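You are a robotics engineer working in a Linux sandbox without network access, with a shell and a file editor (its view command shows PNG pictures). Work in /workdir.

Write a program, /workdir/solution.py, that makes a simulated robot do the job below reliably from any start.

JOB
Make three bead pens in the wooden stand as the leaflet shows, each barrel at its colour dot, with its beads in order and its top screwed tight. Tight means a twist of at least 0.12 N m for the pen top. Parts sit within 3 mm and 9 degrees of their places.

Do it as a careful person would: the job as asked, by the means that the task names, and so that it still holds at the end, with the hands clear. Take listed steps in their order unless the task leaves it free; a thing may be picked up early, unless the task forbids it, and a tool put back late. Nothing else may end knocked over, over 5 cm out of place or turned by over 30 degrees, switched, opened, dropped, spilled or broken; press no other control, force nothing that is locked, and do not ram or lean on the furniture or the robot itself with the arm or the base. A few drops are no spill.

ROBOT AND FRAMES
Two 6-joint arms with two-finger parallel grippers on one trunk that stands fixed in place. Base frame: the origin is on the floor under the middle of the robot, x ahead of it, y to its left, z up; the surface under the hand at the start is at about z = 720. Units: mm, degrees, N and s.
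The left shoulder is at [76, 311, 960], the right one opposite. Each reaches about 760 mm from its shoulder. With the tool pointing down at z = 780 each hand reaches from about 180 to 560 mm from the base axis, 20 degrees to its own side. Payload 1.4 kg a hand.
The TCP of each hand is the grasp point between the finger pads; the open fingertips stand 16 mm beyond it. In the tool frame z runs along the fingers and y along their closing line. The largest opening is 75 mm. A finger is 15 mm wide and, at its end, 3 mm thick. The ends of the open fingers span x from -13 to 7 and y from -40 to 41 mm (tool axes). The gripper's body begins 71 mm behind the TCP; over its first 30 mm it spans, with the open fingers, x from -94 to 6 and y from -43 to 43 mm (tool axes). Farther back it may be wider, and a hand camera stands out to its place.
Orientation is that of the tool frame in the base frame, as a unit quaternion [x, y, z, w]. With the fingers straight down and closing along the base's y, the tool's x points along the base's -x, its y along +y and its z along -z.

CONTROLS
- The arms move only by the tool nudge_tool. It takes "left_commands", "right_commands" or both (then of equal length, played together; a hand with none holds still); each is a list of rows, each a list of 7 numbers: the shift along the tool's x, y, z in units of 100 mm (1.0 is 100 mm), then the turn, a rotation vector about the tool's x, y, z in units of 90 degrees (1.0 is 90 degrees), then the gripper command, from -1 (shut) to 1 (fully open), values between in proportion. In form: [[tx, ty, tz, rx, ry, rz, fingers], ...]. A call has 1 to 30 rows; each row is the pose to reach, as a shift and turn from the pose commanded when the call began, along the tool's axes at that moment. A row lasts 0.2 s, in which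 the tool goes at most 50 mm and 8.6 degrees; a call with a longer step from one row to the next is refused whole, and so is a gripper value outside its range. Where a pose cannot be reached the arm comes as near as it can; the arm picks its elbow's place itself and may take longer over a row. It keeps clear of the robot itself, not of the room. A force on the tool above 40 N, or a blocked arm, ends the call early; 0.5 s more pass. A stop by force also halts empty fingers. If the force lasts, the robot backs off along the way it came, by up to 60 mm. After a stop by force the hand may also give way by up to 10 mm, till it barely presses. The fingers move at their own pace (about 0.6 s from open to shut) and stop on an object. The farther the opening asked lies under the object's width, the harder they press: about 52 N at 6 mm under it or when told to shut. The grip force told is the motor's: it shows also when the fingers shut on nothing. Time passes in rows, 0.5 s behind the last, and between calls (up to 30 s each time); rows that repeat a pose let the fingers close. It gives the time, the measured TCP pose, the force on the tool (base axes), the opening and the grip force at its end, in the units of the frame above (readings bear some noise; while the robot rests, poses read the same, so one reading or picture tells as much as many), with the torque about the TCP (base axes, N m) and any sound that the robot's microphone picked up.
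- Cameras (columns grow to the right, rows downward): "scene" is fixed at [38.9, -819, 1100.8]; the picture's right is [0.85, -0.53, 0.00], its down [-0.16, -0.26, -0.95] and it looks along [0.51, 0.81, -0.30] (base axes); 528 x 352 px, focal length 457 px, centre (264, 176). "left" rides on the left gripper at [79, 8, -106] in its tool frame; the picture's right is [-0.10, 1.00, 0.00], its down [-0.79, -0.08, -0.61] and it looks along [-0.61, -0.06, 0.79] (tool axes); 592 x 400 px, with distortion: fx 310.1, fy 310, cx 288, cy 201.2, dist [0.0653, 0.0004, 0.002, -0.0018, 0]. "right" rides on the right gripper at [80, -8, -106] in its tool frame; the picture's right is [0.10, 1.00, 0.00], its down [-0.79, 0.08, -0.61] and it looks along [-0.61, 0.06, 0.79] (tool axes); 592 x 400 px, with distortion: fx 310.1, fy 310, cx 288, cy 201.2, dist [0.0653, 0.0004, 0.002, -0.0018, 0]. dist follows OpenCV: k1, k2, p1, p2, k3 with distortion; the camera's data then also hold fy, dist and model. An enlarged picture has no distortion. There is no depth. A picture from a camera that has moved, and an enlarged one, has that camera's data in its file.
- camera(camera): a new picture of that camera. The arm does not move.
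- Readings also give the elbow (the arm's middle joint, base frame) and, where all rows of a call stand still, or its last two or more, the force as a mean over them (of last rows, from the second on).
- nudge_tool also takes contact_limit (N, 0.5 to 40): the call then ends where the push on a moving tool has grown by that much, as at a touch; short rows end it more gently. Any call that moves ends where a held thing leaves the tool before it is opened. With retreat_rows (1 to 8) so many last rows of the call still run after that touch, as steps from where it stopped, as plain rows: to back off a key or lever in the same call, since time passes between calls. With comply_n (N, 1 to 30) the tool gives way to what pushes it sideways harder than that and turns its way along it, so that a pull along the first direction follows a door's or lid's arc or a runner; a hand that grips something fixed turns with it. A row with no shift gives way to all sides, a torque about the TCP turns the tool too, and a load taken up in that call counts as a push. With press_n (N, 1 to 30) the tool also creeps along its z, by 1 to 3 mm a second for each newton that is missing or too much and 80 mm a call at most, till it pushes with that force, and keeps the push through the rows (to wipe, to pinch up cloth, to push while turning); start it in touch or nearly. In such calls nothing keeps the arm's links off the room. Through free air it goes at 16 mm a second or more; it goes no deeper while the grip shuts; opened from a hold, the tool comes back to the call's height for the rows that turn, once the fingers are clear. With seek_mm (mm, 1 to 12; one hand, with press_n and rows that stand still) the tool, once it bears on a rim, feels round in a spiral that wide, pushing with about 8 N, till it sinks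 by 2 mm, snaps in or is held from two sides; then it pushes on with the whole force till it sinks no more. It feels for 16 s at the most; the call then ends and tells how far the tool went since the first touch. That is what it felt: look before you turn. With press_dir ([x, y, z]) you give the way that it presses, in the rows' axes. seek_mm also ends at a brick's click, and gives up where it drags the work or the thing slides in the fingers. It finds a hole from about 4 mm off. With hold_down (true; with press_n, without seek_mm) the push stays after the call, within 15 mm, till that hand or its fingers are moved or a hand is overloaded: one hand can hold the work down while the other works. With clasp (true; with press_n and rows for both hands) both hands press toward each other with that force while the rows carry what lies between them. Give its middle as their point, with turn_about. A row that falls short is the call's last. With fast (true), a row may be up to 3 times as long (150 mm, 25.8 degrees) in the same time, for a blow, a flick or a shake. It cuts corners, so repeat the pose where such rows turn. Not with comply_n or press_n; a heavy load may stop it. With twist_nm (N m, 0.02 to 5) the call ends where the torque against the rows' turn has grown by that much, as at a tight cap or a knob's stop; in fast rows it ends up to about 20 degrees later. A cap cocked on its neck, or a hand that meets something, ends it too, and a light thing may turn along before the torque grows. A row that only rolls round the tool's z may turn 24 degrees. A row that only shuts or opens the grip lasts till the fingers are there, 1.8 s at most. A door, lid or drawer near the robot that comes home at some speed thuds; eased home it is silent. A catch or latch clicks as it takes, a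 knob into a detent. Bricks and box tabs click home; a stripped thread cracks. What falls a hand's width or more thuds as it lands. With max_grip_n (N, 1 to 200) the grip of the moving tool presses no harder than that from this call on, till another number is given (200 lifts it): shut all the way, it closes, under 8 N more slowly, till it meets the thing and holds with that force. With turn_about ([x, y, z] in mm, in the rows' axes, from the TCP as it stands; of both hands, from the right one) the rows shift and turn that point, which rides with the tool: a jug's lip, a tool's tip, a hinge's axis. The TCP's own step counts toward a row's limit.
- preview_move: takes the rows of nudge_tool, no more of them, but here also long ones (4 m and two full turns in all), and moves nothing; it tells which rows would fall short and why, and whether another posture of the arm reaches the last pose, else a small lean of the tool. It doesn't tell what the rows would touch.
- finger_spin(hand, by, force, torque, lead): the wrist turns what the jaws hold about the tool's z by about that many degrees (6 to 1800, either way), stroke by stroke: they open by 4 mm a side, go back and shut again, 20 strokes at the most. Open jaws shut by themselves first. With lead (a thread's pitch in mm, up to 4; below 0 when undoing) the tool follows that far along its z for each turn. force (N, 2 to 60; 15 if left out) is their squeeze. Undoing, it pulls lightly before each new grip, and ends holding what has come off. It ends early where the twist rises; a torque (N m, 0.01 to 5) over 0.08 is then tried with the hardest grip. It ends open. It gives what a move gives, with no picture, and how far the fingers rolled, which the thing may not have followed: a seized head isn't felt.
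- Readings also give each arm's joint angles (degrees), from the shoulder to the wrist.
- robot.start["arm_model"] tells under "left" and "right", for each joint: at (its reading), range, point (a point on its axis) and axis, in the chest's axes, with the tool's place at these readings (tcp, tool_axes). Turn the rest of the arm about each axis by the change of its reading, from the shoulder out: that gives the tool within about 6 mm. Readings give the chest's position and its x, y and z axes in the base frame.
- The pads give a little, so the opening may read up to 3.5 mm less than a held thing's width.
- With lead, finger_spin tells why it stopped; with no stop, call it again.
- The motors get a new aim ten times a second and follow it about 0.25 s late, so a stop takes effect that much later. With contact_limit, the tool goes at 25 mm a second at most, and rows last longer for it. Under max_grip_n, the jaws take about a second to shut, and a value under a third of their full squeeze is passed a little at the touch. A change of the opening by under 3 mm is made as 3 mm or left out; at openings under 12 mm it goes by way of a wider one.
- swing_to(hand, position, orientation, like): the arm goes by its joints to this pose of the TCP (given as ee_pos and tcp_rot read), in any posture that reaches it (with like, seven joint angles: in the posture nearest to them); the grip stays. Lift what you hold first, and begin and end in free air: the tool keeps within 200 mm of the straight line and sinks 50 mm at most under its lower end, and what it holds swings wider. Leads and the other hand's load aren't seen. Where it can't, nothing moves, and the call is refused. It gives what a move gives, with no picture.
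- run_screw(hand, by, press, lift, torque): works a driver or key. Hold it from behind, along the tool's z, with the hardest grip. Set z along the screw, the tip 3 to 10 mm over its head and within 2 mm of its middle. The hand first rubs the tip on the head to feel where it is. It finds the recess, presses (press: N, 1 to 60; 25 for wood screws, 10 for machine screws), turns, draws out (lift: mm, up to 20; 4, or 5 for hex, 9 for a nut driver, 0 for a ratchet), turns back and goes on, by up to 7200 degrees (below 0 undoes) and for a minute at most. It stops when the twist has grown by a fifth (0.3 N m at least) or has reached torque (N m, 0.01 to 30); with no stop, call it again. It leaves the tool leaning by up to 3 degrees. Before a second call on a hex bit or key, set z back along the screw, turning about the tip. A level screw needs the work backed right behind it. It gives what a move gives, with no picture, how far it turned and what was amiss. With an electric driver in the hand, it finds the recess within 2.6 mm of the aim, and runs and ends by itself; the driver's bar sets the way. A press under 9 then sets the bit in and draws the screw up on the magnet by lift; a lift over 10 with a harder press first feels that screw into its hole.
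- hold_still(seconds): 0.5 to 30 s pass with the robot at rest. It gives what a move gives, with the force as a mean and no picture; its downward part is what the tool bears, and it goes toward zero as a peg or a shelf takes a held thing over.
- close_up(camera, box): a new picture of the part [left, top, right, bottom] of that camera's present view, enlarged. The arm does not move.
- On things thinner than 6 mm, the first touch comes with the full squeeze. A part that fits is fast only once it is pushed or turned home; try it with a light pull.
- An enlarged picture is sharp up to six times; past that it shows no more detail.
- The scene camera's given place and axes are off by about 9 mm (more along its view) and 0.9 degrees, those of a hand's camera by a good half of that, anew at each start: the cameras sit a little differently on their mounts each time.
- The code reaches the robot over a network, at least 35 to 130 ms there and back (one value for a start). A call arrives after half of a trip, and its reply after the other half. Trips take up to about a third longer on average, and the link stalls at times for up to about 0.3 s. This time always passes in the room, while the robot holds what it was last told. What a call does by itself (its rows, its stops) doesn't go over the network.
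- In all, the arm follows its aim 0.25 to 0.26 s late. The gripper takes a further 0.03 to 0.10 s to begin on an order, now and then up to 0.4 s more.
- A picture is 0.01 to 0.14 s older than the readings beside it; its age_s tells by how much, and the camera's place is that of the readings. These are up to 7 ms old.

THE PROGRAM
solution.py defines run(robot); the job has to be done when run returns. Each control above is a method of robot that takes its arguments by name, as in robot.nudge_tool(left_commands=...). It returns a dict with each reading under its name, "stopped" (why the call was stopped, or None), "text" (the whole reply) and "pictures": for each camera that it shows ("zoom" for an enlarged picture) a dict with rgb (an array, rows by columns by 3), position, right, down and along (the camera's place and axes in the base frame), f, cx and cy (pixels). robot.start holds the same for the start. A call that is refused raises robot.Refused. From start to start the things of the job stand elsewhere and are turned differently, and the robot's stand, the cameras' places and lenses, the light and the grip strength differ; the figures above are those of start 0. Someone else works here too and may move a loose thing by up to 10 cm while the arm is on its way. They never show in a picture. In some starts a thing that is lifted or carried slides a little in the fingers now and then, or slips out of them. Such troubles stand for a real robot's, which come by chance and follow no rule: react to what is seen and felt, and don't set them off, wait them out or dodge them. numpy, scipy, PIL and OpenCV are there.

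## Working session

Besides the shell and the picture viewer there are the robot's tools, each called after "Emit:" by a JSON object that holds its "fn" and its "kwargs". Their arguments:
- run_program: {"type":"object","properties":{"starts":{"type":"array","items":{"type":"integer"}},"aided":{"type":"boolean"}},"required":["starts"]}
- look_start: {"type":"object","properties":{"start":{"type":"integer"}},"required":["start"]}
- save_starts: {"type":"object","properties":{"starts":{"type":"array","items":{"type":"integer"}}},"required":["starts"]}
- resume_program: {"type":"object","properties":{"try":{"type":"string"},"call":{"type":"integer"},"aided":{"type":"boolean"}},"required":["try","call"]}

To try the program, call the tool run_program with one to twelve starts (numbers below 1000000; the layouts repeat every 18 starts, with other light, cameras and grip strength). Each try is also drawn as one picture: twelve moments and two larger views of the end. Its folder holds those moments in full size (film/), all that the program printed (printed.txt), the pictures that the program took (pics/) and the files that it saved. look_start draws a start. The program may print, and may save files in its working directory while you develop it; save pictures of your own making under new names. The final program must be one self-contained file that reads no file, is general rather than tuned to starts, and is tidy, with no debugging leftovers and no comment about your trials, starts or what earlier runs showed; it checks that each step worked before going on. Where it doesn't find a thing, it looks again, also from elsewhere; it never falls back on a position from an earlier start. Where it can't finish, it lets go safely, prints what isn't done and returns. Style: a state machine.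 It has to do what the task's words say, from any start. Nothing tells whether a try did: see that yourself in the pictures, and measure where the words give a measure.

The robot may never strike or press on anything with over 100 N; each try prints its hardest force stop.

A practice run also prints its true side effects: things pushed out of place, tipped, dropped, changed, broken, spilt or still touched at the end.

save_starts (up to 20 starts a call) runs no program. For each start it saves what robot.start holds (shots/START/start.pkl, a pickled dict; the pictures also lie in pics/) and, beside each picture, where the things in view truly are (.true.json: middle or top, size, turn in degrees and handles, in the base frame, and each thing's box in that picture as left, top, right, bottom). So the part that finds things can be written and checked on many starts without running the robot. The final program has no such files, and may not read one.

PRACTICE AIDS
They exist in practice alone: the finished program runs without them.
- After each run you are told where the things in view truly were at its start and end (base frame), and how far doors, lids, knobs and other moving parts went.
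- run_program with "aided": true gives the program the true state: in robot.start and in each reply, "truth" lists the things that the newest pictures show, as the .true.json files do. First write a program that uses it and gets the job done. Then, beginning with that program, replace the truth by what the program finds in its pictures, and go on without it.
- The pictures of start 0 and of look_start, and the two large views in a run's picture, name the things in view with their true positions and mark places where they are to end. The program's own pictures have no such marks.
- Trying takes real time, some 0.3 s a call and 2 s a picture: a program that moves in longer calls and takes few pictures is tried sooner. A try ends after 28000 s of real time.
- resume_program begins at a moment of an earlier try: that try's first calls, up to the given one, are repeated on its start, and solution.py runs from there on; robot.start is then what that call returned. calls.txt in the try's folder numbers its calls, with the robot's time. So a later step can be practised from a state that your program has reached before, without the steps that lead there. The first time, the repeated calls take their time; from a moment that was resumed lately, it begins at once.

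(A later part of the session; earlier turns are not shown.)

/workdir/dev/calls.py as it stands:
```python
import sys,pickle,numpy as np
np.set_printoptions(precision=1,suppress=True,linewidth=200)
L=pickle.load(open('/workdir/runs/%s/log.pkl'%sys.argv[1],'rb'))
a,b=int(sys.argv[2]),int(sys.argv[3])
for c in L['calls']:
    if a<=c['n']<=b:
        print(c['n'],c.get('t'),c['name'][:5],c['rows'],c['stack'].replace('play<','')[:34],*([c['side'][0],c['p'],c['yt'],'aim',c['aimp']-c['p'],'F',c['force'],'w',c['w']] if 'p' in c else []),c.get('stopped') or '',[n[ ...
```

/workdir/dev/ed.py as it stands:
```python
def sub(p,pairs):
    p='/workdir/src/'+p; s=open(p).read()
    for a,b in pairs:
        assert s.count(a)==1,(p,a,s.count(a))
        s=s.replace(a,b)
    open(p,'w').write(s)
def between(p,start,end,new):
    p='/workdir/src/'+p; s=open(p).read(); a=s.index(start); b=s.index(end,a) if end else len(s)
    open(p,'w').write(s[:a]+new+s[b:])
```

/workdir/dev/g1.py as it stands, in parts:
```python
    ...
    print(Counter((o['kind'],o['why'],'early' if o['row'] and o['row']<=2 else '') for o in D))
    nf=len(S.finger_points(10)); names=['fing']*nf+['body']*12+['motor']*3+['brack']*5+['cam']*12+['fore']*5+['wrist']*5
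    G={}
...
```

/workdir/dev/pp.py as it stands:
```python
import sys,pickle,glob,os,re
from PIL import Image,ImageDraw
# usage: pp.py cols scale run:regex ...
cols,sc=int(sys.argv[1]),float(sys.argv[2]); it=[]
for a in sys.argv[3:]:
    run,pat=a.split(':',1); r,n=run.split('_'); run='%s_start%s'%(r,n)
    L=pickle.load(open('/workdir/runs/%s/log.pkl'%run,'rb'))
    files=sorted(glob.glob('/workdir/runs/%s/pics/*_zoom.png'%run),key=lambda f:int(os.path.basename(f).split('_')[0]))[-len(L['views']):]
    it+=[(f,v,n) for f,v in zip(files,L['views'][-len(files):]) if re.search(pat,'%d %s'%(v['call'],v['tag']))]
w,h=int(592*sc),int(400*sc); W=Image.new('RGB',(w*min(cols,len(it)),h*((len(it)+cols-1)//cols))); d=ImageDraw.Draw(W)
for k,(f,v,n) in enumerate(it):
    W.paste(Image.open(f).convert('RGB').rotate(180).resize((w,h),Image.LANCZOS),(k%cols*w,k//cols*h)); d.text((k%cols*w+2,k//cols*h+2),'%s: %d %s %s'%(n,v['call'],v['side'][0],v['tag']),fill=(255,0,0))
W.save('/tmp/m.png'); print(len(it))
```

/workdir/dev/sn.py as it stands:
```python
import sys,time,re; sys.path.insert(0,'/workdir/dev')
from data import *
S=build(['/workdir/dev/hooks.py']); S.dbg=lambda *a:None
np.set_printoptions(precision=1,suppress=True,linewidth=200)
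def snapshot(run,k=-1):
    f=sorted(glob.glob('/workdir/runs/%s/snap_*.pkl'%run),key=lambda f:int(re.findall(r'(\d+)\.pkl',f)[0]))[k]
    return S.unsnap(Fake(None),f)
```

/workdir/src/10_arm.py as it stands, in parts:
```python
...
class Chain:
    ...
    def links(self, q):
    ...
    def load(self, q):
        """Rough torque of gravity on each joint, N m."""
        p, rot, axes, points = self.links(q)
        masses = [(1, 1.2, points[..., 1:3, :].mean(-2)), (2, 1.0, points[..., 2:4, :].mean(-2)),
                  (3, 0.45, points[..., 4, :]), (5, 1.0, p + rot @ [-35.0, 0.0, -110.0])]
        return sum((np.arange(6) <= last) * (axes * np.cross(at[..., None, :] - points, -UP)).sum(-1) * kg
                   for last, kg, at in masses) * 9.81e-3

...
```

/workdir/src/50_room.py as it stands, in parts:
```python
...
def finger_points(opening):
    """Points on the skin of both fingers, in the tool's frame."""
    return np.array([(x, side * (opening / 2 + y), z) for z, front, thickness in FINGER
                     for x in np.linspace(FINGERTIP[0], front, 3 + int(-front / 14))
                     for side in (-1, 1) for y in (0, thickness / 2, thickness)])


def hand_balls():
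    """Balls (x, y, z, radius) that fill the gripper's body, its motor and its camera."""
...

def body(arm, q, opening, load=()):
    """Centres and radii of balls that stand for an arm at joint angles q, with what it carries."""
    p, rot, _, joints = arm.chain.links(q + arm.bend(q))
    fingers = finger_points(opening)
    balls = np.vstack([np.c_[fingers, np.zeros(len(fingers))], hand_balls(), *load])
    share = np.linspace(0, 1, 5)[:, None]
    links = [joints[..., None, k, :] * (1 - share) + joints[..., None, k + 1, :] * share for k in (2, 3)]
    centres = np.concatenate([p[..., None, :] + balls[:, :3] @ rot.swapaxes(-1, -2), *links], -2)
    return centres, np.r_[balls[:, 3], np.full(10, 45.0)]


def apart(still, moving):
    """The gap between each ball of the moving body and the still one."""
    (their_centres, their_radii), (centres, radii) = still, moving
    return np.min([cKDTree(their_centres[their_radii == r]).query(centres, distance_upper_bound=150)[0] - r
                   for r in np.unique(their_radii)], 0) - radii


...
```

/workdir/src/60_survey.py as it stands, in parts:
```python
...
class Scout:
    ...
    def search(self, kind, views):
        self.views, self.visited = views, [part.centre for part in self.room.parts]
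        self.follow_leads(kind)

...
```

View /tmp/m.png

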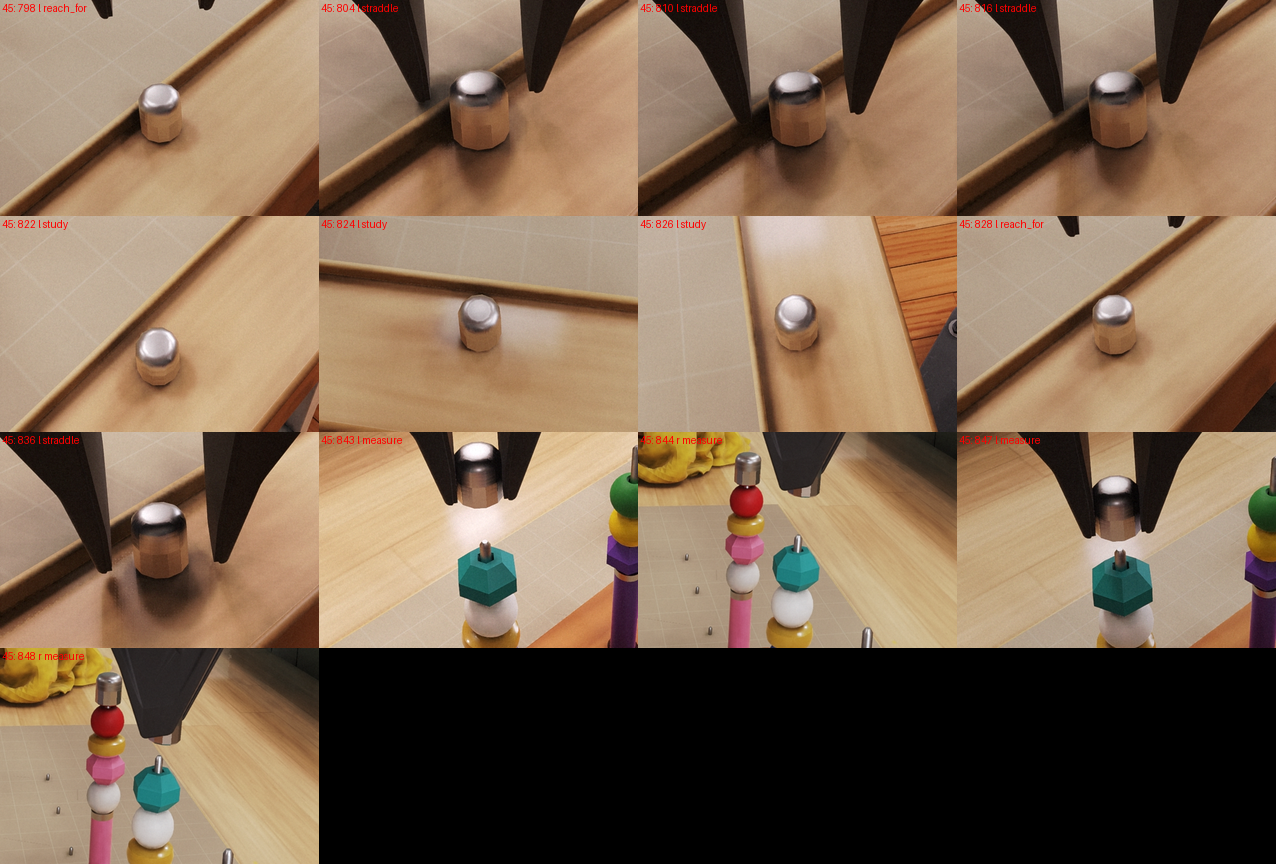

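```bash
cd /workdir/dev; python3 - <<'EOF'
import pickle,glob,numpy as np
L=pickle.load(open('/workdir/runs/035_start41/log.pkl','rb'))
for c in L['calls']:
    if c['n'] in (150,157): print(c['n'],c['name'],[(t['name'],t['centre']) for t in c['truth'] or [] if 'round' in t['name']])
print(L['calls'][156]['truth'][0])
EOF
awk '$1>=150 && $1<=175' ../runs/035_start41/dbg.txt | cut -c1-200; awk '$1>=90 && $1<=140' ../runs/035_start51/dbg.txt | cut -c1-200; grep -h "confirm " ../runs/035_start*/dbg.txt | grep -v outline | python3 -c "
import sys,re
for l in sys.stdin:
    v=[float(x) for x in re.search(r'\[(.*)\]',l)[1].split()]
    if (v[0]**2+v[1]**2)**.5>4: print(l.strip())
"; grep -h "measure own" ../runs/035_start*/dbg.txt | python3 -c "
import sys,re
for l in sys.stdin:
    v=[float(x) for x in re.search(r'hold \[(.*?)\]',l)[1].split()]
    if sum(x*x for x in v)**.5>2: print(l.strip()[:150])
"; python3 pp.py 4 0.54 035_51:'^(99|1[45]\d) ' 035_41:'^157 '
```

```text
150 nudge_tool [('round bead', [395.0, 225.0, 733.0]), ('round bead', [476.0, 155.0, 733.0]), ('round bead', [340.0, -229.0, 733.0]), ('round bead', [455.0, 331.0, 733.0]), ('round bead', [455.0, 237.0, 733.0]), ('round bead', [284.0, -296.0, 733.0])]
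157 close_up [('round bead', [395.0, 225.0, 733.0]), ('round bead', [476.0, 155.0, 733.0]), ('round bead', [340.0, -229.0, 733.0]), ('round bead', [386.0, 305.0, 733.0]), ('round bead', [455.0, 237.0, 733.0]), ('round bead', [284.0, -296.0, 733.0])]
{'name': 'pen barrel', 'centre': [413.0, 69.0, 802.0], 'size': [10.0, 10.0, 140.0], 'yaw': -72.0, 'tilt': 2, 'foot_top_z': [732.0, 872.0]}
 150  sunk False 19.05 [0.  0.1 2.6]
 153 STATE check purple barrel 246.60
 154 STATE choose purple barrel 246.60
 154 STATE locate pink white 246.60
 154 STATE fetch pink white 246.60
 154 grip white True left [461.1 312.8 733. ] 1.83 20 20 0.09
 157 confirm by outline white None
 157 TROUBLE the white part is not where it was
 157 STATE recover pink white 257.90
 157 STATE look_again pink white 257.90
 159 study white [461.1 312.8 733. ] None
 161 study white [461.1 312.8 733. ] None
 167 study upright white white 0.79
 167 STATE locate pink white 273.20
 167 STATE fetch pink white 273.20
 167 grip white True left [399.1 210.1 733. ] -14.85 20 20 0.10
 169 confirm white 0.57 [-0.2  0.3  0. ]
  92  sunk True 29.06 [-1.9 -1.1  1.9]
  95 STATE check pink barrel 153.00
  96 STATE choose pink barrel 153.00
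  96 STATE locate teal barrel 153.00
  96 STATE fetch_barrel teal barrel 153.00
  99 TROUBLE the teal barrel is not where it was
  99 STATE recover teal barrel 163.50
  99 STATE locate teal barrel 163.50
  99 STATE fetch_barrel teal barrel 163.50
  99 TROUBLE the teal barrel cannot be taken
  99 STATE recover teal barrel 163.50
  99 STATE locate teal barrel 163.50
  99 STATE fetch_barrel teal barrel 163.50
  99 TROUBLE the teal barrel cannot be taken
  99 STATE recover teal barrel 163.50
  99 STATE locate teal barrel 163.50
  99 STATE fetch_barrel teal barrel 163.50
  99 TROUBLE the teal barrel cannot be taken
  99 STATE recover teal barrel 163.50
  99 STATE locate teal barrel 163.50
  99 STATE fetch_barrel teal barrel 163.50
  99 TROUBLE the teal barrel cannot be taken
  99 STATE recover teal barrel 163.50
  99 STATE locate teal barrel 163.50
  99 STATE fetch_barrel teal barrel 163.50
  99 TROUBLE the teal barrel cannot be taken
  99 STATE recover teal barrel 163.50
  99 STATE locate teal barrel 163.50
  99 STATE fetch_barrel teal barrel 163.50
  99 TROUBLE the teal barrel cannot be taken
  99 STATE recover teal barrel 163.50
  99 STATE choose teal barrel 163.50
  99 STATE locate purple barrel 163.50
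  99 STATE fetch_barrel purple barrel 163.50
 104 barrel purple right 8.44 50 [-0.7  0.5 -1.6] 9.40 50.90
 105 STATE place purple barrel 175.30
 109   foot [-2.3 -2.1] 1.45 [np.float32(0.98), np.float32(0.96)]
 109   in hand [1.7 0.6 2.7] [ 1.2 -0.  57. ] off [ 0.4  1.3 21.3]
 113   foot [-2.6 -1.8] 1.42 [np.float32(0.96), np.float32(0.92)]
 113   in hand [-1.1 -0.  -1.1] [ 0.8 -0.  57. ] off [2.1 1.5 8.4]
 117  sunk True 25.66 [-2.9 -1.3  1.9]
 120 STATE check purple barrel 200.60
 121 STATE choose purple barrel 200.60
 121 STATE locate pink white 200.60
 121 STATE fetch pink white 200.60
 121 grip white True left [623.5 345.2 733. ] 4.61 30 30 0.26
 124 confirm white 0.64 [-0.4 -1.5  0. ]
 130 low white 0.69 [-0.1 -0.5] -1.33
 130   miss [-2.1  0.6  0. ]
 131 grip 13.80 19.30
 133 STATE place pink white 225.30
 139   measure own 0.42 [ 2.1 -1.1 -1.6] arc 0.16 [-2.5 -1.7] agree 1.30 hold [-0.1  0.  -0.1] tip [ 2.7 -3.5 -3.5] rel [-0.2  1.8 14.6]
194 confirm blue 0.55 [ 0.8 -4.   0. ]
295 confirm pink 0.50 [-3.2  3.7  0. ]
891 confirm top 0.59 [-1.8  6.4  0. ]
200 confirm blue 0.71 [ 3.7 -4.3  0. ]
237 confirm purple 0.73 [3.6 8.4 0. ]
241 confirm purple 0.75 [-3.7 -9.   0. ]
275 confirm pink 0.68 [ 2.7 -6.4  0. ]
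498 confirm green 0.75 [ 5.3 -9.2  0. ]
668 confirm top 0.65 [2.5 5.1 0. ]
775 confirm top 0.61 [-1.5 -5.1  0. ]
809 confirm top 0.72 [2.9 6.2 0. ]
185 confirm blue 0.80 [ 0.1 -5.5  0. ]
284 confirm pink 0.58 [ 0.7 -5.5  0. ]
766 confirm top 0.63 [-4.9 -0.1  0. ]
853 confirm top 0.64 [-2.8  3.2  0. ]
384 confirm gold 0.57 [1.4 3.8 0. ]
530   measure own 0.44 [-1.2 -0.1 -3.3] arc 0.44 [ 2.9 -1.4] agree 0.14 hold [-2.6  0.2  2.4] tip [-0.3 -1.8 -3. ] rel [ 3.2 -0.8 15.4]
352   measure own 0.68 [-1.1  1.   0.9] arc 0.30 [ 1.9 -2.1] agree 0.13 hold [-2.   0.1  2.2] tip [ 2.2 -0.1 -1.5] rel [-1.6 -2.  11.6]
257   measure own 0.77 [ 0.9 -0.   1.3] arc 0.36 [-2.1 -1.7] agree 0.22 hold [-1.9  0.1  1.6] tip [ 0.1  0.6 -1.9] rel [ 3.5 -1.1 12.1]
8
```

View /tmp/m.png

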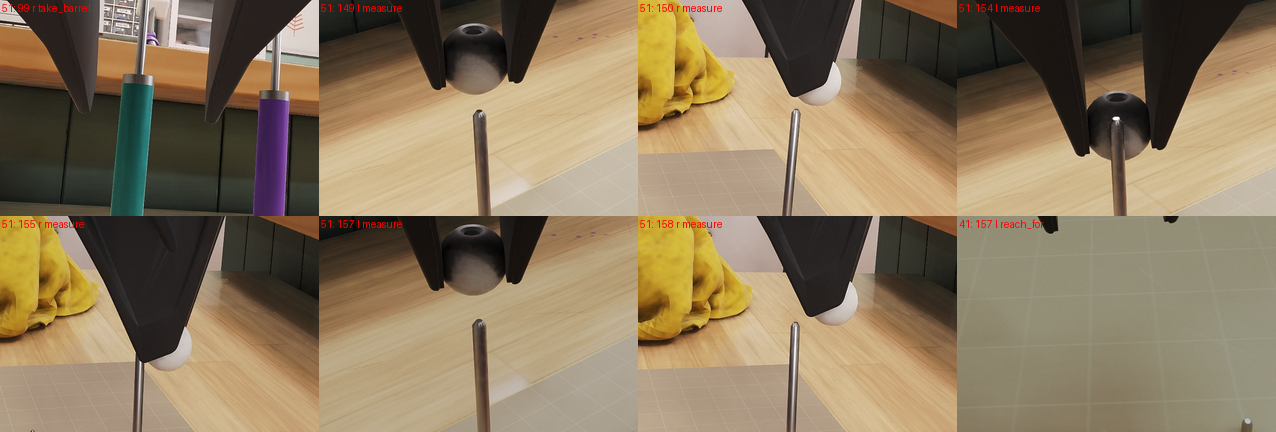

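```bash
cd /workdir/dev; python3 calls.py 035_start51 124 133 | cut -c1-150; python3 - <<'EOF'
import pickle,glob,numpy as np
np.set_printoptions(precision=1,suppress=True,linewidth=200)
free=[];stall=[];last=[]
for d in sorted(glob.glob('/workdir/runs/035_start*')):
    C=pickle.load(open(d+'/log.pkl','rb'))['calls']; seq=[]
    for a,c,n in zip(C,C[1:],C[2:]):
        if 'touch_down' in c['stack'] and 'p' in c and 'p' in a:
            seq.append((a['p'][2]-c['p'][2],c['force'][2],c['aimp'][2]-c['p'][2]))
            if 'touch_down' not in n['stack']:
                last.append((d[-2:],c['n'],c['p'],seq)); seq=[]
F=[s[1] for l in last for s in l[3] if s[0]>2.5]; print('moving F',np.quantile(F,[0,.1,.5,.9,.99,1]))
print('last F',np.quantile([l[3][-1][1] for l in last],[0,.05,.1,.25,.5,.9,1]),len(last))
for l in sorted(last,key=lambda l:l[3][-1][1])[:14]: print(l[0],l[1],l[2],np.array(l[3]).tolist().__len__(),[tuple(np.round(s,1).tolist()) for s in l[3][-4:]])
EOF
```

```text
124 None close 0 look<reach_for<fetch<run<run  
125 214.4 nudge 5 follow<go<straddle<take l [618.1 346.9 765.7] [ 4.8 30.1] aim [ -4.5  -4.8 -15.2] F [-0.1  0.8  2.3] w 26.0  
126 216.0 nudge 5 follow<go<hover<straddle l [624.4 347.4 752.1] [ 4.9 30.6] aim [ 2.3 -1.9 -7.6] F [-3.4 -0.1  0.9] w 26.0  
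127 217.8 nudge 6 trim<settle<hover<straddle l [622.1 344.7 749.9] [ 4.4 30. ] aim [ 2.7 -2.2 -1.5] F [-1.4 -0.9 -0.2] w 26.0  
128 219.4 nudge 5 dip<sink<touch_down<straddle l [618.8 344.4 742.2] [ 4.4 29.1] aim [-1.7 -1.9 -9.5] F [-4.3 -0.7  1.2] w 26.0  
129 220.6 nudge 3 dip<<genexpr><touch_down<straddle l [618.8 344.4 742.1] [ 4.4 29.1] aim [ -2.9  -2.  -12.4] F [-3.5 -1.1  1.1] w 26.0  
130 None close 0 look<straddle<take<fetch<run  
131 221.9 nudge 3 grip<take<fetch<run l [618.8 344.4 742.1] [ 4.4 29.1] aim [ 0.9 -1.6 -2.6] F [-1.  -0.7  1. ] w 13.8  
132 223.5 nudge 5 follow<go<shift<take l [616.6 345.9 744.2] [ 4.7 28.6] aim [ 3.9  1.1 18. ] F [ 3.9  0.3 -3.1] w 13.8  
133 225.3 nudge 6 follow<go<shift<take l [615.5 347.2 776.6] [ 4.9 28.3] aim [ 6.8  1.7 19.9] F [-0.8  0.2 -1.6] w 13.8  
moving F [0.  0.9 1.8 3.6 6.3 7.5]
last F [ 0.   1.9  2.7  3.7  5.  10.  20.9] 294
45 298 [ 421.9 -168.1  743.7] 2 [(5.9, 3.5, -5.7), (0.3, 0.0, -8.3)]
45 687 [441.   21.4 762.7] 8 [(0.0, -1.0, -28.1), (-0.0, 0.8, -30.9), (0.0, -0.2, -30.9), (0.0, 0.3, -33.7)]
41 544 [472.  140.3 741.1] 2 [(6.7, 0.9, -4.8), (0.7, 0.7, -7.1)]
45 759 [436.2  24.2 757.4] 10 [(1.6, -0.3, -28.5), (0.4, 1.9, -30.9), (0.0, 0.0, -30.9), (0.1, 0.8, -33.6)]
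38 852 [233.6  82.9 739.8] 2 [(4.4, 1.6, -5.4), (0.0, 0.9, -8.2)]
51 129 [618.8 344.4 742.1] 2 [(7.7, 1.2, -9.5), (0.1, 1.1, -12.4)]
44 343 [449.  325.  739.9] 3 [(3.0, 1.8, -6.9), (3.8, 1.2, -6.1), (0.8, 1.2, -8.3)]
49 888 [209.7 183.3 762.6] 6 [(-0.0, 0.4, -33.5), (0.0, 1.6, -36.4), (0.0, 1.0, -36.4), (-0.0, 1.2, -39.3)]
49 791 [207.5 189.2 753.7] 6 [(-0.0, 0.3, -24.9), (-0.0, 1.6, -27.9), (-0.0, 1.7, -27.9), (-0.0, 1.5, -30.9)]
45 723 [435.8  22.3 758.8] 8 [(-0.1, 0.0, -32.5), (5.5, 0.5, -29.7), (0.0, -0.1, -29.7), (0.5, 1.6, -32.0)]
49 864 [209.5 182.3 762. ] 6 [(-0.1, 1.4, -31.0), (-0.0, 1.0, -33.9), (-0.0, 2.0, -34.0), (0.2, 1.6, -36.7)]
45 651 [437.   22.7 748.9] 4 [(7.2, 2.3, -14.4), (0.1, 1.4, -17.1), (0.0, 0.2, -17.1), (0.0, 1.7, -19.9)]
47 308 [244.5 295.7 744.1] 4 [(4.7, 0.9, -12.8), (1.5, 1.2, -14.3), (0.2, 2.7, -17.0), (-0.1, 1.7, -20.0)]
49 876 [209.6 183.  762.2] 6 [(0.0, 0.5, -33.3), (0.0, 1.2, -36.2), (-0.0, -0.1, -36.2), (0.2, 1.8, -38.8)]
```

```bash
cd /workdir/dev; cat > /tmp/e1.py <<'EOF'
import sys; sys.path.insert(0,'/workdir/dev')
from ed import *
between('50_room.py','def body(arm','def apart(','''def body(arm, q, opening, load=()):
    """Centres and radii of balls that stand for an arm at joint angles q, with what it carries."""
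    p, rot, axes, joints = arm.chain.links(q)
    fingers = finger_points(opening)
    balls = np.vstack([np.c_[fingers, np.zeros(len(fingers))], hand_balls(), *load])
    share = np.linspace(0, 1, 9)[:, None]
    forearm = joints[..., 2:3, :] * (1 - share) + joints[..., 3:4, :] * share
    wrist = joints[..., 4:5, :] + np.array([[-22], [0], [22]]) * axes[..., 4:5, :]
    link = (wrist[..., :1, :] + joints[..., 3:4, :]) / 2
    centres = np.concatenate([p[..., None, :] + balls[:, :3] @ rot.swapaxes(-1, -2), forearm, link, wrist], -2)
    return centres, np.r_[balls[:, 3], np.full(9, 47.0), np.full(4, 42.0)]


''')
EOF
python3 /tmp/e1.py; sed -i "s/\['fore'\]\*5+\['wrist'\]\*5/['fore']*9+['link']+['wrist']*3/" g1.py; python3 g1.py | sed -n 2,24p
```

```text
('body', 'link') 1 [-3.5 -3.5 -3.5 -3.5 -3.5] [3. 3. 3.]
('body', 'wrist') 28 [-17.7 -15.9 -10.4  -6.9  -4.2] [3. 4. 5.]
('cam', 'fore') 2 [-20.  -19.6 -18.1 -16.7 -16.3] [3.1 3.5 3.9]
('cam', 'wrist') 82 [-27.2 -22.6 -18.6  -8.4  -4. ] [3. 4. 5.]
('fing', 'body') 14 [-14.4 -13.5 -10.   -7.8  -3.8] [3. 4. 5.]
('fing', 'fore') 17 [-10.8  -8.8   0.4   6.9  13.6] [4. 4. 5.]
('fing', 'link') 2 [-6.  -5.2 -2.1  1.   1.8] [3.1 3.5 3.9]
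('fing', 'wrist') 132 [-18.  -13.7  -8.2  -3.1   3.3] [3. 4. 5.]
('plate', 'body') 162 [-9.6 -7.4 -2.7 -0.6  5.5] [3. 4. 5.]
('plate', 'brack') 3 [-10.9 -10.1  -6.8  -0.8   0.7] [3.  3.  4.6]
('plate', 'cam') 382 [-18.3 -10.1  -4.2   0.    6.2] [3. 4. 5.]
('plate', 'fing') 450 [-7.6 -5.2 -2.7  1.4 43.4] [3. 4. 5.]
('plate', 'fore') 11 [-5.8 -4.9 -3.9 -1.1  0.5] [3. 4. 5.]
('plate', 'link') 1 [-12. -12. -12. -12. -12.] [5. 5. 5.]
('plate', 'motor') 1 [-4.5 -4.5 -4.5 -4.5 -4.5] [4. 4. 4.]
('plate', 'wrist') 4 [-13.7 -12.5  -9.3  -5.   -3.4] [3.6 5.  5. ]
('wrist', 'fore') 2 [-19.1 -17.7 -11.9  -6.1  -4.7] [4. 4. 4.]
('wrist', 'wrist') 2 [-15.9 -14.9 -11.2  -7.5  -6.6] [3. 3. 3.]
[29.7 13.2 95.4 71.3 89.5 29.1]
[[  60.  -299.9  919. ]
 [  77.4 -290.   959.9]
 [ 129.9 -259.8 1216.9]
 [ 348.1 -135.2 1195.5]
```

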